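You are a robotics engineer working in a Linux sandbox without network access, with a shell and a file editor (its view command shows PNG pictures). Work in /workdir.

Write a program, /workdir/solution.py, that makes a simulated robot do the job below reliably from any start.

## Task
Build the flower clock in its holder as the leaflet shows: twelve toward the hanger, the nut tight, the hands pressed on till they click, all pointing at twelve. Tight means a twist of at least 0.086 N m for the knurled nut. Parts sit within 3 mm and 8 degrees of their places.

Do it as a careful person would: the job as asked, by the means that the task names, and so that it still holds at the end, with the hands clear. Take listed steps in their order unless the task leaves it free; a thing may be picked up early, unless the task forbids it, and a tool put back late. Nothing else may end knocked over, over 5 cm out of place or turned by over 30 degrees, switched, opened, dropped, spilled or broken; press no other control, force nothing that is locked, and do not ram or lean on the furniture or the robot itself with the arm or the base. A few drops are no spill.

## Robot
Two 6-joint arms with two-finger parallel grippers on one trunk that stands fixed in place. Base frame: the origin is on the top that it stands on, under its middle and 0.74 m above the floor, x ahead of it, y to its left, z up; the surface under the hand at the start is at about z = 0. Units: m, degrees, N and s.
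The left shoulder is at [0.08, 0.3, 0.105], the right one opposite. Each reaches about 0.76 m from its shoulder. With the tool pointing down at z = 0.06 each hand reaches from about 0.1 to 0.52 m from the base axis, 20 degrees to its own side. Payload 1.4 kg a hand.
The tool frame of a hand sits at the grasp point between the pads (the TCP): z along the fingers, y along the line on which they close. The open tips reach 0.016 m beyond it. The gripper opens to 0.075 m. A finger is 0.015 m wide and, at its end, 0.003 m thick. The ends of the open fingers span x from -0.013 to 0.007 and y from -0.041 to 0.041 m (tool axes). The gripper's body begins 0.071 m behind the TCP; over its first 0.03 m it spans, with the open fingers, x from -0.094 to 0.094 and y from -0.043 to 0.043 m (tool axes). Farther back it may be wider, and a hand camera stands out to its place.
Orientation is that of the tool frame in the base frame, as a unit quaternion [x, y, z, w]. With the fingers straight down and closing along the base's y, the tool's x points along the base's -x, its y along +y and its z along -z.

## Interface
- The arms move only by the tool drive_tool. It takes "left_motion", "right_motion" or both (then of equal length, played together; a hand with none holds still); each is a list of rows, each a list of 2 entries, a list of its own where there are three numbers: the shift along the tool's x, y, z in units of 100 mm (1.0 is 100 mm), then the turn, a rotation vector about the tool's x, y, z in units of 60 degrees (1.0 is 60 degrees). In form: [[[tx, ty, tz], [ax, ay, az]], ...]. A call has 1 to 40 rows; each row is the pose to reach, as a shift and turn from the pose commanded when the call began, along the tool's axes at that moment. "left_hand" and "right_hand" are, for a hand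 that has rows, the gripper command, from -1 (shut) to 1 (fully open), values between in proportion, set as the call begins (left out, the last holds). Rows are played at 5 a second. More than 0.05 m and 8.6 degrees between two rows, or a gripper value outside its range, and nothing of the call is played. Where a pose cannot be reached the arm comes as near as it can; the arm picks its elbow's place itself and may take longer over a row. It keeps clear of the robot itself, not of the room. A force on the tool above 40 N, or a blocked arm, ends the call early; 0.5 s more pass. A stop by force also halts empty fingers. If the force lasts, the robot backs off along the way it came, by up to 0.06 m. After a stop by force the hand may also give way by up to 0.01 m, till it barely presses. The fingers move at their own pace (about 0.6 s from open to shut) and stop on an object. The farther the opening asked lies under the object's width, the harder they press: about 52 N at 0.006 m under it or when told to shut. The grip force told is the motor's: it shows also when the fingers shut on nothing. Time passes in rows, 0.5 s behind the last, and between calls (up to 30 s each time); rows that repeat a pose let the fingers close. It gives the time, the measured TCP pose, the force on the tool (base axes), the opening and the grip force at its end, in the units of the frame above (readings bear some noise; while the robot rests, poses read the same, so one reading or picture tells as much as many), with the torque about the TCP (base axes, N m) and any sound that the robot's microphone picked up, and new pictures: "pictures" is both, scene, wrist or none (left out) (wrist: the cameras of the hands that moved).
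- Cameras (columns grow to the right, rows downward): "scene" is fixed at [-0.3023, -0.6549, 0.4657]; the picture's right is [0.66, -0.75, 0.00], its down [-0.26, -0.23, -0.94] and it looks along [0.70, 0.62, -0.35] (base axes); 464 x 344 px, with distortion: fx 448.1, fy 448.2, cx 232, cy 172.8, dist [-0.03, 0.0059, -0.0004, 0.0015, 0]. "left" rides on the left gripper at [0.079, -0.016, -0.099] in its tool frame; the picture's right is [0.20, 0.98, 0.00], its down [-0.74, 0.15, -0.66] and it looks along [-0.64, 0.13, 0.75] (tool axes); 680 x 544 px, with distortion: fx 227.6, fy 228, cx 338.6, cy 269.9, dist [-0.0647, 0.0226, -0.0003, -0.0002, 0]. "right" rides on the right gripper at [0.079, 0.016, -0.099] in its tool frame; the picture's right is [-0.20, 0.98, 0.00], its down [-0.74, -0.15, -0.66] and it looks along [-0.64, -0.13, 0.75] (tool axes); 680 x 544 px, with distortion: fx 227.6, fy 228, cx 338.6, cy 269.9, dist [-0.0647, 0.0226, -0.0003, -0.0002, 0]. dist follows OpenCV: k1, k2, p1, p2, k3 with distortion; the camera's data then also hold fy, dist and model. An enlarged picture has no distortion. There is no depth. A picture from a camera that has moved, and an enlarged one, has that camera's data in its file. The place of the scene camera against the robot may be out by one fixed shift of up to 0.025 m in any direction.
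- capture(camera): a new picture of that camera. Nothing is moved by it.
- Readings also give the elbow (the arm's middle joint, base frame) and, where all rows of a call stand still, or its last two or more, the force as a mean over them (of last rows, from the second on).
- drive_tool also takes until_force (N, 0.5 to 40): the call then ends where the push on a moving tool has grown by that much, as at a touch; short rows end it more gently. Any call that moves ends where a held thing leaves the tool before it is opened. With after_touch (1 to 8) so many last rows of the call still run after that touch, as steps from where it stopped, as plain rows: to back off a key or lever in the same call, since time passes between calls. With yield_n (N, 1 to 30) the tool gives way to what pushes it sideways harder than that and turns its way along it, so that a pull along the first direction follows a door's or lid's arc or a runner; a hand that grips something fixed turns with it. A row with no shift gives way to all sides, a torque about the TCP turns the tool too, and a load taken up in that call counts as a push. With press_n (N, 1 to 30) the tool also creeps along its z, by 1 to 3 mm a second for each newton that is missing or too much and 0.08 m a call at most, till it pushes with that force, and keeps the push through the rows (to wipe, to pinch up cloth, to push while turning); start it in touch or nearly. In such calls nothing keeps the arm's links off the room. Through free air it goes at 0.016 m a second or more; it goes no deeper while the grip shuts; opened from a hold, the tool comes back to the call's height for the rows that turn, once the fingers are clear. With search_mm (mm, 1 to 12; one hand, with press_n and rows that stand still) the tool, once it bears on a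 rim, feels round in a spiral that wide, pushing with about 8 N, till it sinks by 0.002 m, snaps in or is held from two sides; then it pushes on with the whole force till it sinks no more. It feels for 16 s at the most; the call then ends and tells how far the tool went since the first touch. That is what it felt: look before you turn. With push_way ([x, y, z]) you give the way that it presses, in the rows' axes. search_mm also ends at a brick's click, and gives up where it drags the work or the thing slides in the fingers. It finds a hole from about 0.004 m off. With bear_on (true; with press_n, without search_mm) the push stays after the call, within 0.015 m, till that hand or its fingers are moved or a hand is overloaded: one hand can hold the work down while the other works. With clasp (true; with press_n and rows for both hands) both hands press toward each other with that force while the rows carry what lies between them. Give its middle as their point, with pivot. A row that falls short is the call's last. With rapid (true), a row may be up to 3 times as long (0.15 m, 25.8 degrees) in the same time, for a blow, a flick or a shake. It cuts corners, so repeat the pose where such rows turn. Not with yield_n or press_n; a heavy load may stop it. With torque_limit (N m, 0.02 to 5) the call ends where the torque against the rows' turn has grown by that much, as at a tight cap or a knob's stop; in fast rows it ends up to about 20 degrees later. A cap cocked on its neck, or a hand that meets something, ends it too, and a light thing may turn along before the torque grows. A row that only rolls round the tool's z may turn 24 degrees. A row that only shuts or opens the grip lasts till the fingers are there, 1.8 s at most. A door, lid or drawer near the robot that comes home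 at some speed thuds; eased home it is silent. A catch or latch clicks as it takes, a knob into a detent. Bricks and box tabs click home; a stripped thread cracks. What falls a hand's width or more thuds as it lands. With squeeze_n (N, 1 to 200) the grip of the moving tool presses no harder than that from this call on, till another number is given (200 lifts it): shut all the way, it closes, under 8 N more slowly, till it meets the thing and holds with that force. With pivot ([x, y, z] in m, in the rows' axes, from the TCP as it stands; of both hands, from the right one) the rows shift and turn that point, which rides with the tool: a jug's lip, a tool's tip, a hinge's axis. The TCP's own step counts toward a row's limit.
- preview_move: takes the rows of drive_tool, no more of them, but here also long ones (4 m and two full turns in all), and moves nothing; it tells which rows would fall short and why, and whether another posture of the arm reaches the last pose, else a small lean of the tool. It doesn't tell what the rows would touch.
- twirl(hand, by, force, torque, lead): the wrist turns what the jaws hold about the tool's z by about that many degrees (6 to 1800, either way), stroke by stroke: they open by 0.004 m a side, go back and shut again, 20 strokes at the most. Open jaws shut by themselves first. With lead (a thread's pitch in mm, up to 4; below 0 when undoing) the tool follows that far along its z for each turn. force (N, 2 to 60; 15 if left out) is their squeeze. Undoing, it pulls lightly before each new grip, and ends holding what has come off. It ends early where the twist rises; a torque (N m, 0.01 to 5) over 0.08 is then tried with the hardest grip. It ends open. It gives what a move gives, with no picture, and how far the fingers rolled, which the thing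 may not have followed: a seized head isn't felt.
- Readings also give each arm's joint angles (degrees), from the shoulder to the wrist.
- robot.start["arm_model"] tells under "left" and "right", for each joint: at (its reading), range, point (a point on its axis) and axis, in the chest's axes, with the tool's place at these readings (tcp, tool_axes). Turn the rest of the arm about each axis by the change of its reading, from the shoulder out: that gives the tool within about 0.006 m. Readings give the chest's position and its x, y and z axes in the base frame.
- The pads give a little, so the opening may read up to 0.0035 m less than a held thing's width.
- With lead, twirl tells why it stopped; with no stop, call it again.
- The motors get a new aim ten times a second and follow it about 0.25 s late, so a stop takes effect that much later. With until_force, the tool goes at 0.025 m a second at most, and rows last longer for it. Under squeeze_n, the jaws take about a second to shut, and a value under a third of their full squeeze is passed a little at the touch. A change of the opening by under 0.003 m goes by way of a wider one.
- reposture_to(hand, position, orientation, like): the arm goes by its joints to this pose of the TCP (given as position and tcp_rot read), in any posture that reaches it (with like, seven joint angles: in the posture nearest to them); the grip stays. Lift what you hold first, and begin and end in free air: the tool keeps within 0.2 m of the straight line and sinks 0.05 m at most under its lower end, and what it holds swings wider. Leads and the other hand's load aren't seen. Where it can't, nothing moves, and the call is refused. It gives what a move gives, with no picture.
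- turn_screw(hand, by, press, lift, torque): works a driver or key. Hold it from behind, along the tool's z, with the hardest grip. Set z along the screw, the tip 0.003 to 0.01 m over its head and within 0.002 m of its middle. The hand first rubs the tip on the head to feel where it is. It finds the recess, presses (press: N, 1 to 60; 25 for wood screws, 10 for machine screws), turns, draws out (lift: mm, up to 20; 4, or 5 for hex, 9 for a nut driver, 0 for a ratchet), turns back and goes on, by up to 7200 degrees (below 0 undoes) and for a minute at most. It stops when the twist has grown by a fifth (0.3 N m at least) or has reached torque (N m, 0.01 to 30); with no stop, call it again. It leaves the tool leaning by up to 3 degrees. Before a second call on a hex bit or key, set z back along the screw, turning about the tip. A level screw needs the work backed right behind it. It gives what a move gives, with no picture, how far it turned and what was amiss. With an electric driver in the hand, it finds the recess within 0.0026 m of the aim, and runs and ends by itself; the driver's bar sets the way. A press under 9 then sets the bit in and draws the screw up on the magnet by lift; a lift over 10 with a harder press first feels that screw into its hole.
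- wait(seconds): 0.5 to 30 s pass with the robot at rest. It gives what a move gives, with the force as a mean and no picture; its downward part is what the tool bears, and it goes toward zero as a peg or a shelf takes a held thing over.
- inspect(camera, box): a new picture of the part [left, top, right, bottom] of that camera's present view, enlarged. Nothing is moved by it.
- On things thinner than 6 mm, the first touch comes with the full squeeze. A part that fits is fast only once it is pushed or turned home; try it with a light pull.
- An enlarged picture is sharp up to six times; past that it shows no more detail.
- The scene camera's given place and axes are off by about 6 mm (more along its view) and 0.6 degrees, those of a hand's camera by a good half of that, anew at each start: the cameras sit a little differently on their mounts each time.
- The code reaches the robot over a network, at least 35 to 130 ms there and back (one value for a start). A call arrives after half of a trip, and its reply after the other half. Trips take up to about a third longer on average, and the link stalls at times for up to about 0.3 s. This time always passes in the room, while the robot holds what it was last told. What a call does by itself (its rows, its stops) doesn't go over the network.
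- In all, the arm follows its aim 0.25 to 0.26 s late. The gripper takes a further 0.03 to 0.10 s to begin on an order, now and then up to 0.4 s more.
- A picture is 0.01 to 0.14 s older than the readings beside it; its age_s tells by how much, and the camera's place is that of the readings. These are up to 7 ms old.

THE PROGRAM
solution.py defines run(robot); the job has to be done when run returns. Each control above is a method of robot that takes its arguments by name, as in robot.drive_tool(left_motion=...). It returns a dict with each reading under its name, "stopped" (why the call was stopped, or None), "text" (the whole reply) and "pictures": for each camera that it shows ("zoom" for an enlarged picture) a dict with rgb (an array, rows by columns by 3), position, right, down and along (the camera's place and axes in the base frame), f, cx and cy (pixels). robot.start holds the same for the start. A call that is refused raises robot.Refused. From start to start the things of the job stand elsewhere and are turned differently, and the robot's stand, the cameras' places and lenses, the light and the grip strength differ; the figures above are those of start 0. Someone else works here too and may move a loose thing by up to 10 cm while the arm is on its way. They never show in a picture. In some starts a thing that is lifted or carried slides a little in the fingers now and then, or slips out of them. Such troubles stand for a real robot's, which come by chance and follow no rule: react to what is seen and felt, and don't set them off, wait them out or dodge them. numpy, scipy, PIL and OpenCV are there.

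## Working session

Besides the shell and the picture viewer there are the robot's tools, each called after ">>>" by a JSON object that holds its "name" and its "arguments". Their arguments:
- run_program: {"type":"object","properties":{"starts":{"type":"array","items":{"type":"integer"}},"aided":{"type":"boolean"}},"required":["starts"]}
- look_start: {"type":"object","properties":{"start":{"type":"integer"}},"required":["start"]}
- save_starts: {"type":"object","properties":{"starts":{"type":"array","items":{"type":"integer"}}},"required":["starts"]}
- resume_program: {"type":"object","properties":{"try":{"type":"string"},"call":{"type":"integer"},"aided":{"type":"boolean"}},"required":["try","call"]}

Start 0 reads:
t: 0.0
left_position: [0.3976, 0.2941, 0.1087]
left_tcp_rot: [-0.003, 1.0, -0.006, -0.006]
left_ft_force: [0.3, -0.8, -0.8]
left_moment: [0.0, -0.05, -0.01]
left_width: 0.0751
left_grip_force: 0.0
left_joint angles: [0.5, 25.1, 0.0, 77.6, 78.0, 89.3, 0.8]
left_elbow: [0.1935, 0.2952, 0.3433]
right_position: [0.3991, -0.2948, 0.1213]
right_tcp_rot: [0.004, 1.0, 0.006, -0.009]
right_ft_force: [0.1, 1.6, -0.5]
right_moment: [0.03, -0.01, -0.03]
right_width: 0.0753
right_grip_force: 0.0
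right_joint angles: [0.4, 26.0, 0.0, 73.6, 81.5, 89.3, 0.9]
right_elbow: [0.1981, -0.2989, 0.3408]
chest position: [0.0, -0.0, 0.1049]
chest axes: [[1.0, 0.0, 0.0], [0.0, 1.0, 0.0], [0.0, 0.0, 1.0]]
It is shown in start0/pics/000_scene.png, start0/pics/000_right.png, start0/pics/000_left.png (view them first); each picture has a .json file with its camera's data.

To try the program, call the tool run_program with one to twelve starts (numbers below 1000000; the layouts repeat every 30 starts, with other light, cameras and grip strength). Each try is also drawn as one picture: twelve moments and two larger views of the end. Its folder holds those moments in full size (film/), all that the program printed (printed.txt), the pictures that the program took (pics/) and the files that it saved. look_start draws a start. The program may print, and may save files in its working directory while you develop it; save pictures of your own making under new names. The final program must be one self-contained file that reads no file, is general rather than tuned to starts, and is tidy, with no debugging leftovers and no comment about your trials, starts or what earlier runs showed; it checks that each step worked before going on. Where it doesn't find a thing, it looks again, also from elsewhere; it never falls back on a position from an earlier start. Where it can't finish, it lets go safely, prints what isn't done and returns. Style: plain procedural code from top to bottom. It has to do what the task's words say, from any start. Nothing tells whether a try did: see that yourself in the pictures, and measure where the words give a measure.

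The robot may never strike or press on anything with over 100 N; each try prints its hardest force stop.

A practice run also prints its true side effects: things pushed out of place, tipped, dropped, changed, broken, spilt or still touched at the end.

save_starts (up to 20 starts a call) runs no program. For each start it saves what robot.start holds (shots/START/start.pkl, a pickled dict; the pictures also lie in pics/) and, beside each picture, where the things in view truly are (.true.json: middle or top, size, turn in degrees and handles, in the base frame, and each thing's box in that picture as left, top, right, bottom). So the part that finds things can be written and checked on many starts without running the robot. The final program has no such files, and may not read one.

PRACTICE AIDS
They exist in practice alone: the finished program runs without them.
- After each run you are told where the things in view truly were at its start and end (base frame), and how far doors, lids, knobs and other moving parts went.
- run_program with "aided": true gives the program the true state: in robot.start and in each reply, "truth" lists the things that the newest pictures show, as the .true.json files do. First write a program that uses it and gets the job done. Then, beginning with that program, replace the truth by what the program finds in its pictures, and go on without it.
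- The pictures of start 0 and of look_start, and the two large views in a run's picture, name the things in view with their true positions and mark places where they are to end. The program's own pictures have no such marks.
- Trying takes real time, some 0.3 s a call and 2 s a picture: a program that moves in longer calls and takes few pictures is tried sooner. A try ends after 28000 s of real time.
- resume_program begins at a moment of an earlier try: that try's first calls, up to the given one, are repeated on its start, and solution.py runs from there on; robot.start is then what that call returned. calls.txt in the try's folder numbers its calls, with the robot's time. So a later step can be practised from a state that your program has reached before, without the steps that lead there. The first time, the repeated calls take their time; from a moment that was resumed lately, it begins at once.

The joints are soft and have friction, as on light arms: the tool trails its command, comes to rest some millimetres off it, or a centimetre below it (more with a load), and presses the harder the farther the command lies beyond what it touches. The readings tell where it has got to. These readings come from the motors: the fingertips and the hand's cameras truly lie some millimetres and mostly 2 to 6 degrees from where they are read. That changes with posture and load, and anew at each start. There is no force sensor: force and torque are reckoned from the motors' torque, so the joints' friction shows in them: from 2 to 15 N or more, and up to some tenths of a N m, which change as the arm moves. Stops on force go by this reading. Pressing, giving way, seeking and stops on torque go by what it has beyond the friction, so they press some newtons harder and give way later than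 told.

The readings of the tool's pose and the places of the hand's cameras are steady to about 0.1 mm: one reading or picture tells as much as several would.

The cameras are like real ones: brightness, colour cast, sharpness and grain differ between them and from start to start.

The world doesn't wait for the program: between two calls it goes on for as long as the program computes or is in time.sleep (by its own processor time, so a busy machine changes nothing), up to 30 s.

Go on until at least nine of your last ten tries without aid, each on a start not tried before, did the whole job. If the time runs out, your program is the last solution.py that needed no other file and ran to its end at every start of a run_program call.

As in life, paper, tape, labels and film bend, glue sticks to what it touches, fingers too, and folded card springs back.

```bash
cd /workdir; ls -laR . | head -50; cat start0/pics/*.json; nproc; free -g; python3 -c "import cv2, scipy, numpy, sys; print(cv2.__version__, scipy.__version__, numpy.__version__, sys.version)"
```

```text
.:
total 16
drwxr-xr-x  4 agent agent 4096 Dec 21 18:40 .
drwxr-xr-x 22 root  root  4096 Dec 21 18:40 ..
drwxr-xr-x  2 agent agent 4096 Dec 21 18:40 pics
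drwxr-xr-x  3 agent agent 4096 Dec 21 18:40 start0

./pics:
total 8
drwxr-xr-x 2 agent agent 4096 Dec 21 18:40 .
drwxr-xr-x 4 agent agent 4096 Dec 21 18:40 ..

./start0:
total 12
drwxr-xr-x 3 agent agent 4096 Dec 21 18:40 .
drwxr-xr-x 4 agent agent 4096 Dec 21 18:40 ..
drwxr-xr-x 2 agent agent 4096 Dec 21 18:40 pics

./start0/pics:
total 1144
drwxr-xr-x 2 agent agent   4096 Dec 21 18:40 .
drwxr-xr-x 3 agent agent   4096 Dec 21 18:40 ..
-rw-r--r-- 1 agent agent    279 Jan  1  1970 000_left.json
-rw-r--r-- 1 agent agent 446609 Jan  1  1970 000_left.png
-rw-r--r-- 1 agent agent    280 Jan  1  1970 000_right.json
-rw-r--r-- 1 agent agent 448986 Jan  1  1970 000_right.png
-rw-r--r-- 1 agent agent    277 Jan  1  1970 000_scene.json
-rw-r--r-- 1 agent agent 245922 Jan  1  1970 000_scene.png
{"position": [0.3194, 0.2787, 0.2094], "right": [-0.2093, 0.9778, -0.0113], "down": [0.7447, 0.1668, 0.6462], "along": [0.6337, 0.1268, -0.7631], "f": 227.6, "cx": 338.6, "cy": 269.9, "fy": 228.0, "dist": [-0.0647, 0.0226, -0.0003, -0.0002, 0], "model": "radial", "age_s": 0.108}{"position": [0.3221, -0.2787, 0.2206], "right": [0.2094, 0.9778, 0.0067], "down": [0.7486, -0.1647, 0.6423], "along": [0.6292, -0.1295, -0.7665], "f": 227.6, "cx": 338.6, "cy": 269.9, "fy": 228.0, "dist": [-0.0647, 0.0226, -0.0003, -0.0002, 0], "model": "radial", "age_s": 0.133}{"position": [-0.3023, -0.6549, 0.4657], "right": [0.6641, -0.7476, 0.0], "down": [-0.2644, -0.2349, -0.9354], "along": [0.6993, 0.6212, -0.3537], "f": 448.1, "cx": 232.0, "cy": 172.8, "fy": 448.2, "dist": [-0.03, 0.0059, -0.0004, 0.0015, 0], "model": "radial", "age_s": 0.102}2
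               total        used        free      shared  buff/cache   available
Mem:               3           0           3           0           0           3
Swap:              0           0           0
4.12.0 1.16.1 2.3.5 3.13.15 (main, Aug  5 2026, 12:25:43) [GCC 15.3.0]
```

View /workdir/start0/pics/000_scene.png

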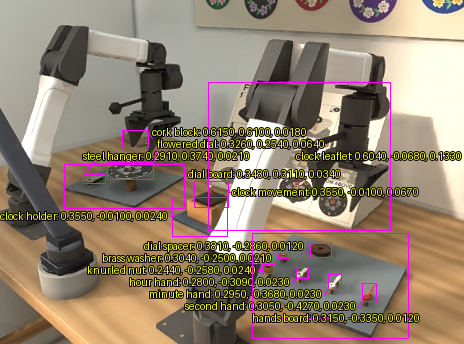

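View /workdir/start0/pics/000_right.png

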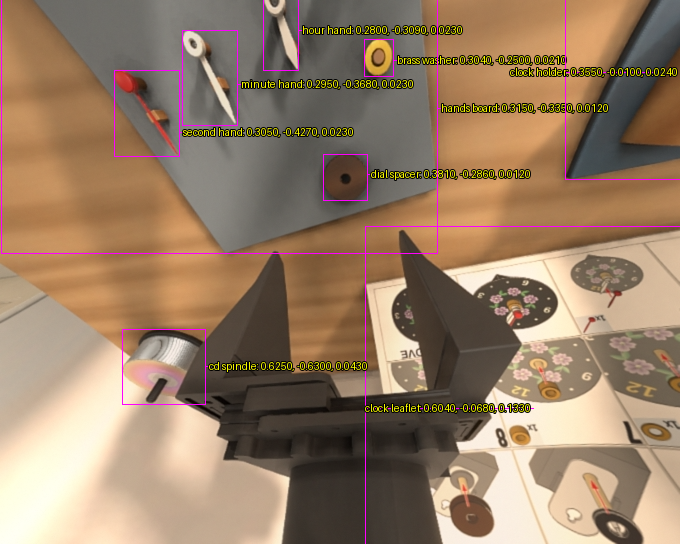

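View /workdir/start0/pics/000_left.png

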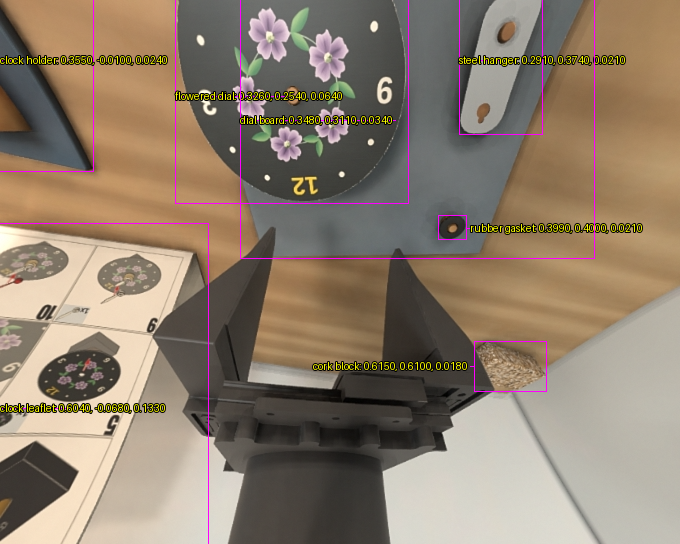

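>>> {"name": "save_starts", "arguments": {"starts": [0,1,2,3,4,5,6,7,8,9,10,11,12,13,14,15,16,17,18,19]}}

```text
shots/0: start.pkl, pics/000_scene.true.json, pics/000_right.true.json, pics/000_left.true.json
shots/1: start.pkl, pics/000_scene.true.json, pics/000_right.true.json, pics/000_left.true.json
shots/2: start.pkl, pics/000_scene.true.json, pics/000_right.true.json, pics/000_left.true.json
shots/3: start.pkl, pics/000_scene.true.json, pics/000_right.true.json, pics/000_left.true.json
shots/4: start.pkl, pics/000_scene.true.json, pics/000_right.true.json, pics/000_left.true.json
shots/5: start.pkl, pics/000_scene.true.json, pics/000_right.true.json, pics/000_left.true.json
shots/6: start.pkl, pics/000_scene.true.json, pics/000_right.true.json, pics/000_left.true.json
shots/7: start.pkl, pics/000_scene.true.json, pics/000_right.true.json, pics/000_left.true.json
shots/8: start.pkl, pics/000_scene.true.json, pics/000_right.true.json, pics/000_left.true.json
shots/9: start.pkl, pics/000_scene.true.json, pics/000_right.true.json, pics/000_left.true.json
shots/10: start.pkl, pics/000_scene.true.json, pics/000_right.true.json, pics/000_left.true.json
shots/11: start.pkl, pics/000_scene.true.json, pics/000_right.true.json, pics/000_left.true.json
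shots/12: start.pkl, pics/000_scene.true.json, pics/000_right.true.json, pics/000_left.true.json
shots/13: start.pkl, pics/000_scene.true.json, pics/000_right.true.json, pics/000_left.true.json
shots/14: start.pkl, pics/000_scene.true.json, pics/000_right.true.json, pics/000_left.true.json
shots/15: start.pkl, pics/000_scene.true.json, pics/000_right.true.json, pics/000_left.true.json
shots/16: start.pkl, pics/000_scene.true.json, pics/000_right.true.json, pics/000_left.true.json
shots/17: start.pkl, pics/000_scene.true.json, pics/000_right.true.json, pics/000_left.true.json
shots/18: start.pkl, pics/000_scene.true.json, pics/000_right.true.json, pics/000_left.true.json
shots/19: start.pkl, pics/000_scene.true.json, pics/000_right.true.json, pics/000_left.true.json
```

>>> {"name": "look_start", "arguments": {"start": 1}}

```text
t: 0.0
left_position: [0.398, 0.2939, 0.1168]
left_tcp_rot: [-0.002, 1.0, -0.006, -0.006]
left_ft_force: [-0.3, 0.9, -0.3]
left_moment: [0.0, 0.0, 0.05]
left_width: 0.0749
left_grip_force: 0.0
left_joint angles: [0.6, 25.3, 0.0, 75.6, 79.8, 89.2, 0.8]
left_elbow: [0.1959, 0.2995, 0.3458]
right_position: [0.3984, -0.2949, 0.1221]
right_tcp_rot: [0.003, 1.0, 0.006, -0.009]
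right_ft_force: [-0.2, 0.2, -0.2]
right_moment: [0.02, -0.01, 0.0]
right_width: 0.0751
right_grip_force: 0.0
right_joint angles: [0.4, 25.9, 0.0, 73.6, 81.6, 89.3, 0.8]
right_elbow: [0.1958, -0.2997, 0.3399]
chest position: [-0.0002, -0.0, 0.105]
chest axes: [[1.0, 0.0, 0.0], [0.0, 1.0, 0.0], [0.0, 0.0, 1.0]]
pictures: runs/002_start1/pics/000_scene.png, runs/002_start1/pics/000_right.png, runs/002_start1/pics/000_left.png
```

```bash
cd /workdir; ls shots/0 shots/0/pics; for f in shots/0/pics/*.true.json; do echo $f; python3 -c "
import json,sys
d=json.load(open('$f'))
if isinstance(d,dict):
  for k,v in d.items(): print(k,v)
else:
  for v in d: print(v)
"; done; python3 -c "
import pickle
d=pickle.load(open('shots/0/start.pkl','rb'))
for k,v in d.items():
  if k=='pictures':
    for c,p in v.items(): print(c,{a:(b.shape if a=='rgb' else b) for a,b in p.items()})
  else: print(k,repr(v))
"
```

```text
shots/0:
pics
start.pkl

shots/0/pics:
000_left.json
000_left.png
000_left.true.json
000_right.json
000_right.png
000_right.true.json
000_scene.json
000_scene.png
000_scene.true.json
shots/0/pics/000_left.true.json
time_s 0.0
things [{'name': 'steel hanger', 'centre': [0.291, 0.374, 0.021], 'size': [0.03, 0.066, 0.001], 'yaw': -76.0, 'tilt': 0, 'foot_top_z': [0.02, 0.021], 'box': [459, -9, 542, 134]}, {'name': 'rubber gasket', 'centre': [0.399, 0.4, 0.021], 'size': [0.024, 0.023, 0.002], 'yaw': -76.0, 'tilt': 0, 'foot_top_z': [0.02, 0.023], 'box': [438, 215, 466, 239]}, {'name': 'dial spacer', 'centre': [0.381, -0.286, 0.012], 'size': [0.04, 0.038, 0.008], 'yaw': -74.0, 'tilt': 0, 'foot_top_z': [0.008, 0.016]}, {'name': 'flowered dial', 'centre': [0.326, 0.254, 0.064], 'size': [0.12, 0.12, 0.001], 'yaw': -76.0, 'tilt': 0, 'foot_top_z': [0.063, 0.064], 'box': [175, -11, 408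, 203]}, {'name': 'brass washer', 'centre': [0.304, -0.25, 0.021], 'size': [0.019, 0.018, 0.002], 'yaw': -82.0, 'tilt': 0, 'foot_top_z': [0.02, 0.022]}, {'name': 'knurled nut', 'centre': [0.244, -0.258, 0.024], 'size': [0.019, 0.018, 0.008], 'yaw': -82.0, 'tilt': 0, 'foot_top_z': [0.02, 0.028]}, {'name': 'hour hand', 'centre': [0.28, -0.309, 0.023], 'size': [0.012, 0.039, 0.005], 'yaw': -82.0, 'tilt': 0, 'foot_top_z': [0.02, 0.025]}, {'name': 'minute hand', 'centre': [0.295, -0.368, 0.023], 'size': [0.012, 0.053, 0.005], 'yaw': -82.0, 'tilt': 0, 'foot_top_z': [0.02, 0.025]}, {'name': 'second hand', 'centre': [0.305, -0.427, 0.023], 'size': [0.012, 0.056, 0.006], 'yaw': -82.0, 'tilt': 0, 'foot_top_z': [0.02, 0.026]}, {'name': 'dial board', 'centre': [0.348, 0.311, 0.034], 'size': [0.24, 0.22, 0.067], 'yaw': -76.0, 'tilt': 0, 'foot_top_z': [0.0, 0.067], 'box': [240, -21, 594, 258]}, {'name': 'hands board', 'centre': [0.315, -0.335, 0.012], 'size': [0.24, 0.22, 0.024], 'yaw': -82.0, 'tilt': 0, 'foot_top_z': [0.0, 0.024]}, {'name': 'clock movement', 'centre': [0.355, -0.01, 0.067], 'size': [0.056, 0.056, 0.054], 'yaw': -90.0, 'tilt': 0, 'foot_top_z': [0.04, 0.094]}, {'name': 'clock leaflet', 'centre': [0.604, -0.068, 0.133], 'size': [0.42, 0.193, 0.265], 'yaw': -87.0, 'tilt': 0, 'foot_top_z': [0.0, 0.265], 'box': [-66, 223, 208, 595]}, {'name': 'clock holder', 'centre': [0.355, -0.01, 0.024], 'size': [0.13, 0.13, 0.048], 'yaw': -90.0, 'tilt': 0, 'foot_top_z': [0.0, 0.048], 'box': [-67, -56, 93, 171]}, {'name': 'cork block', 'centre': [0.615, 0.61, 0.018], 'size': [0.11, 0.06, 0.035], 'yaw': -102.0, 'tilt': 0, 'foot_top_z': [0.0, 0.035], 'box': [474, 341, 546, 391]}, {'name': 'cd spindle', 'centre': [0.625, -0.63, 0.043], 'size': [0.132, 0.132, 0.085], 'yaw': 90.0, 'tilt': 0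, 'foot_top_z': [0.0, 0.085]}]
shots/0/pics/000_right.true.json
time_s 0.0
things [{'name': 'steel hanger', 'centre': [0.291, 0.374, 0.021], 'size': [0.03, 0.066, 0.001], 'yaw': -76.0, 'tilt': 0, 'foot_top_z': [0.02, 0.021]}, {'name': 'rubber gasket', 'centre': [0.399, 0.4, 0.021], 'size': [0.024, 0.023, 0.002], 'yaw': -76.0, 'tilt': 0, 'foot_top_z': [0.02, 0.023]}, {'name': 'dial spacer', 'centre': [0.381, -0.286, 0.012], 'size': [0.04, 0.038, 0.008], 'yaw': -74.0, 'tilt': 0, 'foot_top_z': [0.008, 0.016], 'box': [323, 154, 367, 200]}, {'name': 'flowered dial', 'centre': [0.326, 0.254, 0.064], 'size': [0.12, 0.12, 0.001], 'yaw': -76.0, 'tilt': 0, 'foot_top_z': [0.063, 0.064]}, {'name': 'brass washer', 'centre': [0.304, -0.25, 0.021], 'size': [0.019, 0.018, 0.002], 'yaw': -82.0, 'tilt': 0, 'foot_top_z': [0.02, 0.022], 'box': [364, 39, 393, 76]}, {'name': 'knurled nut', 'centre': [0.244, -0.258, 0.024], 'size': [0.019, 0.018, 0.008], 'yaw': -82.0, 'tilt': 0, 'foot_top_z': [0.02, 0.028]}, {'name': 'hour hand', 'centre': [0.28, -0.309, 0.023], 'size': [0.012, 0.039, 0.005], 'yaw': -82.0, 'tilt': 0, 'foot_top_z': [0.02, 0.025], 'box': [263, -8, 298, 70]}, {'name': 'minute hand', 'centre': [0.295, -0.368, 0.023], 'size': [0.012, 0.053, 0.005], 'yaw': -82.0, 'tilt': 0, 'foot_top_z': [0.02, 0.025], 'box': [182, 30, 237, 125]}, {'name': 'second hand', 'centre': [0.305, -0.427, 0.023], 'size': [0.012, 0.056, 0.006], 'yaw': -82.0, 'tilt': 0, 'foot_top_z': [0.02, 0.026], 'box': [114, 70, 179, 156]}, {'name': 'dial board', 'centre': [0.348, 0.311, 0.034], 'size': [0.24, 0.22, 0.067], 'yaw': -76.0, 'tilt': 0, 'foot_top_z': [0.0, 0.067]}, {'name': 'hands board', 'centre': [0.315, -0.335, 0.012], 'size': [0.24, 0.22, 0.024], 'yaw': -82.0, 'tilt': 0, 'foot_top_z': [0.0, 0.024], 'box': [1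, -38, 437, 253]}, {'name': 'clock movement', 'centre': [0.355, -0.01, 0.067], 'size': [0.056, 0.056, 0.054], 'yaw': -90.0, 'tilt': 0, 'foot_top_z': [0.04, 0.094]}, {'name': 'clock leaflet', 'centre': [0.604, -0.068, 0.133], 'size': [0.42, 0.193, 0.265], 'yaw': -87.0, 'tilt': 0, 'foot_top_z': [0.0, 0.265], 'box': [365, 226, 743, 594]}, {'name': 'clock holder', 'centre': [0.355, -0.01, 0.024], 'size': [0.13, 0.13, 0.048], 'yaw': -90.0, 'tilt': 0, 'foot_top_z': [0.0, 0.048], 'box': [565, -56, 743, 179]}, {'name': 'cork block', 'centre': [0.615, 0.61, 0.018], 'size': [0.11, 0.06, 0.035], 'yaw': -102.0, 'tilt': 0, 'foot_top_z': [0.0, 0.035]}, {'name': 'cd spindle', 'centre': [0.625, -0.63, 0.043], 'size': [0.132, 0.132, 0.085], 'yaw': 90.0, 'tilt': 0, 'foot_top_z': [0.0, 0.085], 'box': [122, 329, 205, 404]}]
shots/0/pics/000_scene.true.json
time_s 0.0
things [{'name': 'steel hanger', 'centre': [0.291, 0.374, 0.021], 'size': [0.03, 0.066, 0.001], 'yaw': -76.0, 'tilt': 0, 'foot_top_z': [0.02, 0.021], 'box': [83, 174, 105, 183]}, {'name': 'rubber gasket', 'centre': [0.399, 0.4, 0.021], 'size': [0.024, 0.023, 0.002], 'yaw': -76.0, 'tilt': 0, 'foot_top_z': [0.02, 0.023]}, {'name': 'dial spacer', 'centre': [0.381, -0.286, 0.012], 'size': [0.04, 0.038, 0.008], 'yaw': -74.0, 'tilt': 0, 'foot_top_z': [0.008, 0.016], 'box': [310, 243, 331, 257]}, {'name': 'flowered dial', 'centre': [0.326, 0.254, 0.064], 'size': [0.12, 0.12, 0.001], 'yaw': -76.0, 'tilt': 0, 'foot_top_z': [0.063, 0.064], 'box': [107, 162, 153, 179]}, {'name': 'brass washer', 'centre': [0.304, -0.25, 0.021], 'size': [0.019, 0.018, 0.002], 'yaw': -82.0, 'tilt': 0, 'foot_top_z': [0.02, 0.022], 'box': [278, 253, 289, 258]}, {'name': 'knurled nut', 'centre': [0.244, -0.258, 0.024], 'size': [0.019, 0.018, 0.008], 'yaw': -82.0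, 'tilt': 0, 'foot_top_z': [0.02, 0.028], 'box': [262, 264, 273, 273]}, {'name': 'hour hand', 'centre': [0.28, -0.309, 0.023], 'size': [0.012, 0.039, 0.005], 'yaw': -82.0, 'tilt': 0, 'foot_top_z': [0.02, 0.025], 'box': [296, 267, 308, 278]}, {'name': 'minute hand', 'centre': [0.295, -0.368, 0.023], 'size': [0.012, 0.053, 0.005], 'yaw': -82.0, 'tilt': 0, 'foot_top_z': [0.02, 0.025], 'box': [328, 274, 341, 289]}, {'name': 'second hand', 'centre': [0.305, -0.427, 0.023], 'size': [0.012, 0.056, 0.006], 'yaw': -82.0, 'tilt': 0, 'foot_top_z': [0.02, 0.026], 'box': [362, 283, 376, 301]}, {'name': 'dial board', 'centre': [0.348, 0.311, 0.034], 'size': [0.24, 0.22, 0.067], 'yaw': -76.0, 'tilt': 0, 'foot_top_z': [0.0, 0.067], 'box': [64, 164, 184, 208]}, {'name': 'hands board', 'centre': [0.315, -0.335, 0.012], 'size': [0.24, 0.22, 0.024], 'yaw': -82.0, 'tilt': 0, 'foot_top_z': [0.0, 0.024], 'box': [252, 233, 408, 338]}, {'name': 'clock movement', 'centre': [0.355, -0.01, 0.067], 'size': [0.056, 0.056, 0.054], 'yaw': -90.0, 'tilt': 0, 'foot_top_z': [0.04, 0.094], 'box': [194, 181, 228, 207]}, {'name': 'clock leaflet', 'centre': [0.604, -0.068, 0.133], 'size': [0.42, 0.193, 0.265], 'yaw': -87.0, 'tilt': 0, 'foot_top_z': [0.0, 0.265], 'box': [208, 82, 390, 230]}, {'name': 'clock holder', 'centre': [0.355, -0.01, 0.024], 'size': [0.13, 0.13, 0.048], 'yaw': -90.0, 'tilt': 0, 'foot_top_z': [0.0, 0.048], 'box': [172, 197, 227, 236]}, {'name': 'cork block', 'centre': [0.615, 0.61, 0.018], 'size': [0.11, 0.06, 0.035], 'yaw': -102.0, 'tilt': 0, 'foot_top_z': [0.0, 0.035], 'box': [122, 130, 148, 147]}, {'name': 'cd spindle', 'centre': [0.625, -0.63, 0.043], 'size': [0.132, 0.132, 0.085], 'yaw': 90.0, 'tilt': 0, 'foot_top_z': [0.0, 0.085]}]
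stopped None
text 't: 0.0\nleft_position: [0.3976, 0.2941, 0.1087]\nleft_tcp_rot: [-0.003, 1.0, -0.006, -0.006]\nleft_ft_force: [0.3, -0.8, -0.8]\nleft_moment: [0.0, -0.05, -0.01]\nleft_width: 0.0751\nleft_grip_force: 0.0\nleft_joint angles: [0.5, 25.1, 0.0, 77.6, 78.0, 89.3, 0.8]\nleft_elbow: [0.1935, 0.2952, 0.3433]\nright_position: [0.3991, -0.2948, 0.1213]\nright_tcp_rot: [0.004, 1.0, 0.006, -0.009]\nright_ft_force: [0.1, 1.6, -0.5]\nright_moment: [0.03, -0.01, -0.03]\nright_width: 0.0753\nright_grip_force: 0.0\nright_joint angles: [0.4, 26.0, 0.0, 73.6, 81.5, 89.3, 0.9]\nright_elbow: [0.1981, -0.2989, 0.3408]\nchest position: [0.0, -0.0, 0.1049]\nchest axes: [[1.0, 0.0, 0.0], [0.0, 1.0, 0.0], [0.0, 0.0, 1.0]]'
t 0.0
left_position [0.3976, 0.2941, 0.1087]
left_tcp_rot [-0.003, 1.0, -0.006, -0.006]
left_ft_force [0.3, -0.8, -0.8]
left_moment [0.0, -0.05, -0.01]
left_width 0.0751
left_grip_force 0.0
left_joint angles [0.5, 25.1, 0.0, 77.6, 78.0, 89.3, 0.8]
left_elbow [0.1935, 0.2952, 0.3433]
right_position [0.3991, -0.2948, 0.1213]
right_tcp_rot [0.004, 1.0, 0.006, -0.009]
right_ft_force [0.1, 1.6, -0.5]
right_moment [0.03, -0.01, -0.03]
right_width 0.0753
right_grip_force 0.0
right_joint angles [0.4, 26.0, 0.0, 73.6, 81.5, 89.3, 0.9]
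right_elbow [0.1981, -0.2989, 0.3408]
chest position [0.0, -0.0, 0.1049]
chest axes [[1.0, 0.0, 0.0], [0.0, 1.0, 0.0], [0.0, 0.0, 1.0]]
scene {'position': array([-0.3023, -0.6549,  0.4657]), 'right': array([ 0.6641, -0.7476,  0.    ]), 'down': array([-0.2644, -0.2349, -0.9354]), 'along': array([ 0.6993,  0.6212, -0.3537]), 'f': 448.1, 'cx': 232.0, 'cy': 172.8, 'fy': 448.2, 'dist': array([-0.03  ,  0.0059, -0.0004,  0.0015,  0.    ]), 'model': 'radial', 'age_s': 0.102, 'rgb': (344, 464, 3)}
right {'position': array([ 0.3221, -0.2787,  0.2206]), 'right': array([0.2094, 0.9778, 0.0067]), 'down': array([ 0.7486, -0.1647,  0.6423]), 'along': array([ 0.6292, -0.1295, -0.7665]), 'f': 227.6, 'cx': 338.6, 'cy': 269.9, 'fy': 228.0, 'dist': array([-0.0647,  0.0226, -0.0003, -0.0002,  0.    ]), 'model': 'radial', 'age_s': 0.133, 'rgb': (544, 680, 3)}
left {'position': array([0.3194, 0.2787, 0.2094]), 'right': array([-0.2093,  0.9778, -0.0113]), 'down': array([0.7447, 0.1668, 0.6462]), 'along': array([ 0.6337,  0.1268, -0.7631]), 'f': 227.6, 'cx': 338.6, 'cy': 269.9, 'fy': 228.0, 'dist': array([-0.0647,  0.0226, -0.0003, -0.0002,  0.    ]), 'model': 'radial', 'age_s': 0.108, 'rgb': (544, 680, 3)}
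arm_model {'left': {'at': [0.54, 25.15, 0.0, 77.57, 77.96, 89.26, 0.82], 'range': [[-148.0, 173.0], [-88.0, 118.0], [0.0, 0.0], [2.0, 175.0], [-88.0, 88.0], [2.0, 178.0], [-118.0, 118.0]], 'point': [[0.06, 0.3, -0.0409], [0.08, 0.2998, 0.0], [0.08, 0.2998, 0.0], [0.1922, 0.2987, 0.239], [0.4444, 0.2963, 0.2436], [0.483, 0.296, 0.1691], [0.4431, 0.2959, 0.1343]], 'axis': [[0.0, 0.0, -1.0], [0.0095, 1.0, 0.0], [0.0, 0.0, 0.0], [0.0095, 1.0, 0.0], [0.0095, 1.0, 0.0], [0.9999, -0.0095, -0.0119], [0.012, 0.0128, 0.9998]], 'slides': [False, False, False, False, False, False, False], 'tcp': [0.3975, 0.294, 0.0039], 'tool_axes': [[-0.9999, -0.0048, 0.0121], [-0.005, 0.9999, -0.0127], [-0.012, -0.0128, -0.9998]]}, 'right': {'at': [0.44, 25.99, 0.0, 73.57, 81.45, 89.32, 0.9], 'range': [[-148.0, 173.0], [-88.0, 118.0], [0.0, 0.0], [2.0, 175.0], [-88.0, 88.0], [2.0, 178.0], [-118.0, 118.0]], 'point': [[0.06, -0.3, -0.0409], [0.08, -0.2998, 0.0], [0.08, -0.2998, 0.0], [0.1957, -0.2989, 0.2373], [0.4472, -0.297, 0.2558], [0.4854, -0.2967, 0.1811], [0.4453, -0.2966, 0.1465]], 'axis': [[0.0, 0.0, 1.0], [-0.0077, 1.0, 0.0], [0.0, 0.0, 0.0], [-0.0077, 1.0, 0.0], [-0.0077, 1.0, 0.0], [-0.9998, -0.0077, 0.0177], [-0.0177, 0.0117, -0.9998]], 'slides': [False, False, False, False, False, False, False], 'tcp': [0.399, -0.2947, 0.0163], 'tool_axes': [[-0.9998, 0.0081, 0.0178], [0.0083, 0.9999, 0.0116], [-0.0177, 0.0117, -0.9998]]}}
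```

View /workdir/runs/002_start1/pics/000_scene.png

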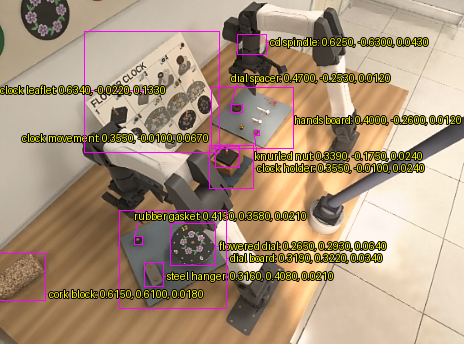

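```bash
cd /workdir; mkdir -p tmp; cat > tmp/mont.py <<'E'
import cv2,numpy as np,json,pickle
ims=[cv2.imread(f'shots/{i}/pics/000_scene.png') for i in range(20)]
print([i.shape for i in ims])
ims=[cv2.resize(i,(464,344)) for i in ims]
cv2.imwrite('tmp/m1.png',np.vstack([np.hstack(ims[r*4:r*4+4]) for r in range(5)]))
for i in range(20):
    d=pickle.load(open(f'shots/{i}/start.pkl','rb'))
    t={}
    for c in ('scene','left','right'):
        for x in json.load(open(f'shots/{i}/pics/000_{c}.true.json'))['things']: t[x['name']]=x
    print(i,np.round(d['pictures']['scene']['position'],2),d['pictures']['scene']['f'],d['pictures']['left']['f'],d['pictures']['right']['f'],d['pictures']['left']['rgb'].shape,d['left_position'],d['right_position'])
    for k,x in t.items(): print('   ',k,x['centre'],x['size'],x['yaw'])
E
python3 tmp/mont.py > tmp/all.txt; head -70 tmp/all.txt; grep -E "^[0-9]" tmp/all.txt; for n in "clock movement" "dial board" "hands board" "leaflet"; do grep "$n" tmp/all.txt; done
```

```text
[(344, 464, 3), (344, 464, 3), (344, 464, 3), (344, 464, 3), (344, 464, 3), (344, 464, 3), (344, 464, 3), (344, 464, 3), (344, 464, 3), (344, 464, 3), (344, 464, 3), (344, 464, 3), (344, 464, 3), (344, 464, 3), (344, 464, 3), (344, 464, 3), (344, 464, 3), (344, 464, 3), (344, 464, 3), (344, 464, 3)]
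0 [-0.3  -0.65  0.47] 448.1 227.6 227.6 (544, 680, 3) [0.3976, 0.2941, 0.1087] [0.3991, -0.2948, 0.1213]
    steel hanger [0.291, 0.374, 0.021] [0.03, 0.066, 0.001] -76.0
    rubber gasket [0.399, 0.4, 0.021] [0.024, 0.023, 0.002] -76.0
    dial spacer [0.381, -0.286, 0.012] [0.04, 0.038, 0.008] -74.0
    flowered dial [0.326, 0.254, 0.064] [0.12, 0.12, 0.001] -76.0
    brass washer [0.304, -0.25, 0.021] [0.019, 0.018, 0.002] -82.0
    knurled nut [0.244, -0.258, 0.024] [0.019, 0.018, 0.008] -82.0
    hour hand [0.28, -0.309, 0.023] [0.012, 0.039, 0.005] -82.0
    minute hand [0.295, -0.368, 0.023] [0.012, 0.053, 0.005] -82.0
    second hand [0.305, -0.427, 0.023] [0.012, 0.056, 0.006] -82.0
    dial board [0.348, 0.311, 0.034] [0.24, 0.22, 0.067] -76.0
    hands board [0.315, -0.335, 0.012] [0.24, 0.22, 0.024] -82.0
    clock movement [0.355, -0.01, 0.067] [0.056, 0.056, 0.054] -90.0
    clock leaflet [0.604, -0.068, 0.133] [0.42, 0.193, 0.265] -87.0
    clock holder [0.355, -0.01, 0.024] [0.13, 0.13, 0.048] -90.0
    cork block [0.615, 0.61, 0.018] [0.11, 0.06, 0.035] -102.0
    cd spindle [0.625, -0.63, 0.043] [0.132, 0.132, 0.085] 90.0
1 [-0.    0.52  0.86] 321.7 227.6 227.6 (544, 680, 3) [0.398, 0.2939, 0.1168] [0.3984, -0.2949, 0.1221]
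    steel hanger [0.316, 0.408, 0.021] [0.03, 0.066, 0.001] -117.0
    rubber gasket [0.415, 0.358, 0.021] [0.024, 0.023, 0.002] -117.0
    dial spacer [0.47, -0.253, 0.012] [0.04, 0.038, 0.008] -29.0
    flowered dial [0.265, 0.293, 0.064] [0.12, 0.12, 0.001] -117.0
    brass washer [0.399, -0.175, 0.021] [0.019, 0.018, 0.002] -90.0
    knurled nut [0.339, -0.175, 0.024] [0.019, 0.018, 0.008] -90.0
    hour hand [0.368, -0.23, 0.023] [0.012, 0.039, 0.005] -90.0
    minute hand [0.376, -0.29, 0.023] [0.012, 0.053, 0.005] -90.0
    second hand [0.377, -0.35, 0.023] [0.012, 0.056, 0.006] -90.0
    hands board [0.4, -0.26, 0.012] [0.24, 0.22, 0.024] -90.0
    dial board [0.319, 0.322, 0.034] [0.24, 0.22, 0.067] -117.0
    clock movement [0.355, -0.01, 0.067] [0.056, 0.056, 0.054] -90.0
    clock holder [0.355, -0.01, 0.024] [0.13, 0.13, 0.048] -90.0
    clock leaflet [0.634, -0.022, 0.133] [0.42, 0.193, 0.265] -90.0
    cork block [0.615, 0.61, 0.018] [0.11, 0.06, 0.035] -102.0
    cd spindle [0.625, -0.63, 0.043] [0.132, 0.132, 0.085] 90.0
2 [-0.56 -0.86  0.42] 448.1 227.6 227.6 (544, 680, 3) [0.3973, 0.2939, 0.1136] [0.3982, -0.2946, 0.1215]
    steel hanger [0.329, 0.452, 0.021] [0.03, 0.066, 0.001] -120.0
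    rubber gasket [0.425, 0.396, 0.021] [0.024, 0.023, 0.002] -120.0
    dial spacer [0.228, 0.003, 0.004] [0.04, 0.038, 0.008] -65.0
    flowered dial [0.271, 0.341, 0.064] [0.12, 0.12, 0.001] -120.0
    brass washer [0.368, -0.203, 0.021] [0.019, 0.018, 0.002] -111.0
    knurled nut [0.312, -0.182, 0.024] [0.019, 0.018, 0.008] -111.0
    hour hand [0.32, -0.243, 0.023] [0.012, 0.039, 0.005] -111.0
    minute hand [0.305, -0.302, 0.023] [0.012, 0.053, 0.005] -111.0
    second hand [0.285, -0.359, 0.023] [0.012, 0.056, 0.006] -111.0
    hands board [0.338, -0.283, 0.012] [0.24, 0.22, 0.024] -111.0
    dial board [0.327, 0.366, 0.034] [0.24, 0.22, 0.067] -120.0
    clock movement [0.355, 0.04, 0.067] [0.056, 0.056, 0.054] -90.0
    clock holder [0.355, 0.04, 0.024] [0.13, 0.13, 0.048] -90.0
    clock leaflet [0.608, 0.001, 0.133] [0.42, 0.193, 0.265] -93.0
    cd spindle [0.625, -0.58, 0.043] [0.132, 0.132, 0.085] 90.0
    cork block [0.615, 0.66, 0.018] [0.11, 0.06, 0.035] -102.0
3 [-0.34 -1.42  0.46] 448.1 227.6 227.6 (544, 680, 3) [0.3983, 0.2942, 0.1109] [0.3988, -0.2951, 0.1217]
    steel hanger [0.364, 0.446, 0.021] [0.03, 0.066, 0.001] -127.0
    rubber gasket [0.453, 0.379, 0.021] [0.024, 0.023, 0.002] -127.0
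    dial spacer [0.462, -0.002, 0.004] [0.04, 0.038, 0.008] 97.0
    flowered dial [0.294, 0.343, 0.064] [0.12, 0.12, 0.001] -127.0
    brass washer [0.332, -0.166, 0.021] [0.019, 0.018, 0.002] -67.0
    knurled nut [0.276, -0.189, 0.024] [0.019, 0.018, 0.008] -67.0
    hour hand [0.324, -0.229, 0.023] [0.012, 0.039, 0.005] -67.0
    minute hand [0.354, -0.281, 0.023] [0.012, 0.053, 0.005] -67.0
    second hand [0.379, -0.336, 0.023] [0.012, 0.056, 0.006] -67.0
    hands board [0.365, -0.244, 0.012] [0.24, 0.22, 0.024] -67.0
    dial board [0.352, 0.362, 0.034] [0.24, 0.22, 0.067] -127.0
    clock movement [0.355, 0.09, 0.067] [0.056, 0.056, 0.054] -90.0
    clock holder [0.355, 0.09, 0.024] [0.13, 0.13, 0.048] -90.0
    clock leaflet [0.632, 0.084, 0.133] [0.42, 0.193, 0.265] -91.0
    cd spindle [0.625, -0.53, 0.043] [0.132, 0.132, 0.085] 90.0
    disc board [0.485, -0.225, -0.281] [0.26, 0.32, 0.028] -90.0
4 [-0.31 -1.04  0.55] 448.1 227.6 227.6 (544, 680, 3) [0.3975, 0.2946, 0.1073] [0.3976, -0.2956, 0.1251]
0 [-0.3  -0.65  0.47] 448.1 227.6 227.6 (544, 680, 3) [0.3976, 0.2941, 0.1087] [0.3991, -0.2948, 0.1213]
1 [-0.    0.52  0.86] 321.7 227.6 227.6 (544, 680, 3) [0.398, 0.2939, 0.1168] [0.3984, -0.2949, 0.1221]
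2 [-0.56 -0.86  0.42] 448.1 227.6 227.6 (544, 680, 3) [0.3973, 0.2939, 0.1136] [0.3982, -0.2946, 0.1215]
3 [-0.34 -1.42  0.46] 448.1 227.6 227.6 (544, 680, 3) [0.3983, 0.2942, 0.1109] [0.3988, -0.2951, 0.1217]
4 [-0.31 -1.04  0.55] 448.1 227.6 227.6 (544, 680, 3) [0.3975, 0.2946, 0.1073] [0.3976, -0.2956, 0.1251]
5 [-0.35 -0.45  0.56] 382.1 227.6 227.6 (544, 680, 3) [0.2082, 0.516, 0.1129] [0.3985, -0.2956, 0.1214]
6 [-0.27 -0.99  0.63] 448.1 227.6 227.6 (544, 680, 3) [0.3974, 0.2937, 0.114] [0.398, -0.295, 0.1222]
7 [0.01 0.56 0.85] 357.3 227.6 227.6 (544, 680, 3) [0.398, 0.2945, 0.1144] [0.398, -0.2949, 0.1222]
8 [-0.07 -0.    0.61] 223.7 227.6 227.6 (544, 680, 3) [0.398, 0.2943, 0.1181] [0.3979, -0.2948, 0.1246]
9 [-0.4   0.84  0.45] 368.8 227.6 227.6 (544, 680, 3) [0.3976, 0.2945, 0.1143] [0.3979, -0.2945, 0.1221]
10 [-0.39  0.59  0.36] 424.1 227.6 227.6 (544, 680, 3) [0.3973, 0.2947, 0.115] [0.3979, -0.295, 0.122]
11 [-0.44  0.62  0.34] 435.0 227.6 227.6 (544, 680, 3) [0.3979, 0.2947, 0.1154] [0.398, -0.2949, 0.1226]
12 [-0.5  -0.89  1.37] 448.1 227.6 227.6 (544, 680, 3) [0.3966, 0.2947, 0.1143] [0.3976, -0.2939, 0.1221]
13 [-0.04 -1.06  0.47] 448.1 227.6 227.6 (544, 680, 3) [0.3977, 0.2944, 0.1146] [0.3983, -0.2942, 0.1218]
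14 [-0.55 -1.26  0.48] 448.1 227.6 227.6 (544, 680, 3) [0.3977, 0.2945, 0.1162] [0.3985, -0.2944, 0.1223]
15 [-0.12 -0.82  0.5 ] 390.4 227.6 227.6 (544, 680, 3) [0.3981, 0.2949, 0.11] [0.3978, -0.2946, 0.1219]
16 [-0.21 -1.35  0.77] 448.1 227.6 227.6 (544, 680, 3) [0.3982, 0.2943, 0.1148] [0.3985, -0.2956, 0.1222]
17 [-0.15 -1.05  0.44] 448.1 227.6 227.6 (544, 680, 3) [0.3973, 0.2943, 0.1195] [0.3969, -0.2952, 0.1257]
18 [-0.08  0.01  0.6 ] 226.3 227.6 227.6 (544, 680, 3) [0.3986, 0.2941, 0.1107] [0.3974, -0.2948, 0.1221]
19 [-0.43 -0.97  0.42] 448.1 227.6 227.6 (544, 680, 3) [0.3977, 0.2941, 0.1145] [0.3978, -0.2942, 0.1219]
    clock movement [0.355, -0.01, 0.067] [0.056, 0.056, 0.054] -90.0
    clock movement [0.355, -0.01, 0.067] [0.056, 0.056, 0.054] -90.0
    clock movement [0.355, 0.04, 0.067] [0.056, 0.056, 0.054] -90.0
    clock movement [0.355, 0.09, 0.067] [0.056, 0.056, 0.054] -90.0
    clock movement [0.355, -0.01, 0.067] [0.056, 0.056, 0.054] -90.0
    clock movement [0.355, 0.19, 0.067] [0.056, 0.056, 0.054] -90.0
    clock movement [0.355, -0.01, 0.067] [0.056, 0.056, 0.054] -90.0
    clock movement [0.305, 0.04, 0.067] [0.056, 0.056, 0.054] -90.0
    clock movement [0.355, 0.19, 0.067] [0.056, 0.056, 0.054] -90.0
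    clock movement [0.305, 0.04, 0.067] [0.056, 0.056, 0.054] -90.0
    clock movement [0.355, 0.09, 0.067] [0.056, 0.056, 0.054] -90.0
    clock movement [0.305, -0.01, 0.067] [0.056, 0.056, 0.054] -90.0
    clock movement [0.305, 0.04, 0.067] [0.056, 0.056, 0.054] -90.0
    clock movement [0.355, 0.09, 0.067] [0.056, 0.056, 0.054] -90.0
    clock movement [0.305, -0.06, 0.067] [0.056, 0.056, 0.054] -90.0
    clock movement [0.305, 0.09, 0.067] [0.056, 0.056, 0.054] -90.0
    clock movement [0.355, 0.09, 0.067] [0.056, 0.056, 0.054] -90.0
    clock movement [0.355, 0.09, 0.067] [0.056, 0.056, 0.054] -90.0
    clock movement [0.305, 0.04, 0.067] [0.056, 0.056, 0.054] -90.0
    dial board [0.348, 0.311, 0.034] [0.24, 0.22, 0.067] -76.0
    dial board [0.319, 0.322, 0.034] [0.24, 0.22, 0.067] -117.0
    dial board [0.327, 0.366, 0.034] [0.24, 0.22, 0.067] -120.0
    dial board [0.352, 0.362, 0.034] [0.24, 0.22, 0.067] -127.0
    dial board [0.377, 0.231, 0.034] [0.24, 0.22, 0.067] -83.0
    dial board [0.35, 0.5, 0.034] [0.24, 0.22, 0.067] -120.0
    dial board [0.328, 0.345, 0.034] [0.24, 0.22, 0.067] -102.0
    dial board [0.357, 0.314, 0.034] [0.24, 0.22, 0.067] -66.0
    dial board [0.304, 0.271, 0.034] [0.24, 0.22, 0.067] -98.0
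    dial board [0.313, 0.518, 0.034] [0.24, 0.22, 0.067] -81.0
    dial board [0.341, 0.276, 0.034] [0.24, 0.22, 0.067] -91.0
    dial board [0.321, 0.356, 0.034] [0.24, 0.22, 0.067] -69.0
    dial board [0.285, 0.293, 0.034] [0.24, 0.22, 0.067] -98.0
    dial board [0.282, 0.313, 0.034] [0.24, 0.22, 0.067] -111.0
    dial board [0.349, 0.393, 0.034] [0.24, 0.22, 0.067] -116.0
    dial board [0.275, 0.244, 0.034] [0.24, 0.22, 0.067] -113.0
    dial board [0.303, 0.422, 0.034] [0.24, 0.22, 0.067] -55.0
    dial board [0.377, 0.404, 0.034] [0.24, 0.22, 0.067] -82.0
    dial board [0.359, 0.356, 0.034] [0.24, 0.22, 0.067] -81.0
    dial board [0.286, 0.291, 0.034] [0.24, 0.22, 0.067] -116.0
    hands board [0.315, -0.335, 0.012] [0.24, 0.22, 0.024] -82.0
    hands board [0.4, -0.26, 0.012] [0.24, 0.22, 0.024] -90.0
    hands board [0.338, -0.283, 0.012] [0.24, 0.22, 0.024] -111.0
    hands board [0.365, -0.244, 0.012] [0.24, 0.22, 0.024] -67.0
    hands board [0.342, -0.326, 0.012] [0.24, 0.22, 0.024] -78.0
    hands board [0.384, -0.064, 0.012] [0.24, 0.22, 0.024] -85.0
    hands board [0.295, -0.266, 0.012] [0.24, 0.22, 0.024] -79.0
    hands board [0.331, -0.328, 0.012] [0.24, 0.22, 0.024] -122.0
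    hands board [0.308, -0.184, 0.012] [0.24, 0.22, 0.024] -86.0
    hands board [0.375, -0.127, 0.012] [0.24, 0.22, 0.024] -88.0
    hands board [0.301, -0.285, 0.012] [0.24, 0.22, 0.024] -114.0
    hands board [0.33, -0.209, 0.012] [0.24, 0.22, 0.024] -91.0
    hands board [0.326, -0.317, 0.012] [0.24, 0.22, 0.024] -84.0
    hands board [0.314, -0.217, 0.012] [0.24, 0.22, 0.024] -102.0
    hands board [0.37, -0.175, 0.012] [0.24, 0.22, 0.024] -73.0
    hands board [0.322, -0.391, 0.012] [0.24, 0.22, 0.024] -93.0
    hands board [0.306, -0.151, 0.012] [0.24, 0.22, 0.024] -90.0
    hands board [0.338, -0.225, 0.012] [0.24, 0.22, 0.024] -82.0
    hands board [0.377, -0.205, 0.012] [0.24, 0.22, 0.024] -95.0
    hands board [0.343, -0.243, 0.012] [0.24, 0.22, 0.024] -93.0
    clock leaflet [0.604, -0.068, 0.133] [0.42, 0.193, 0.265] -87.0
    clock leaflet [0.634, -0.022, 0.133] [0.42, 0.193, 0.265] -90.0
    clock leaflet [0.608, 0.001, 0.133] [0.42, 0.193, 0.265] -93.0
    clock leaflet [0.632, 0.084, 0.133] [0.42, 0.193, 0.265] -91.0
    clock leaflet [0.629, 0.072, 0.133] [0.42, 0.193, 0.265] -90.0
    clock leaflet [0.562, -0.046, 0.133] [0.42, 0.193, 0.265] -85.0
    clock leaflet [0.625, -0.01, 0.133] [0.42, 0.193, 0.265] -90.0
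    clock leaflet [0.567, 0.094, 0.133] [0.42, 0.193, 0.265] -96.0
    clock leaflet [0.604, 0.249, 0.133] [0.42, 0.193, 0.265] -93.0
    clock leaflet [0.57, 0.051, 0.133] [0.42, 0.193, 0.265] -89.0
    clock leaflet [0.616, -0.002, 0.133] [0.42, 0.193, 0.265] -85.0
    clock leaflet [0.569, 0.048, 0.133] [0.42, 0.193, 0.265] -96.0
    clock leaflet [0.583, 0.032, 0.133] [0.42, 0.193, 0.265] -89.0
    clock leaflet [0.634, 0.002, 0.133] [0.42, 0.193, 0.265] -89.0
    clock leaflet [0.581, -0.04, 0.133] [0.42, 0.193, 0.265] -90.0
    clock leaflet [0.565, 0.0, 0.133] [0.42, 0.193, 0.265] -88.0
    clock leaflet [0.636, -0.024, 0.133] [0.42, 0.193, 0.265] -91.0
    clock leaflet [0.605, 0.189, 0.133] [0.42, 0.193, 0.265] -90.0
    clock leaflet [0.588, 0.116, 0.133] [0.42, 0.193, 0.265] -90.0
```

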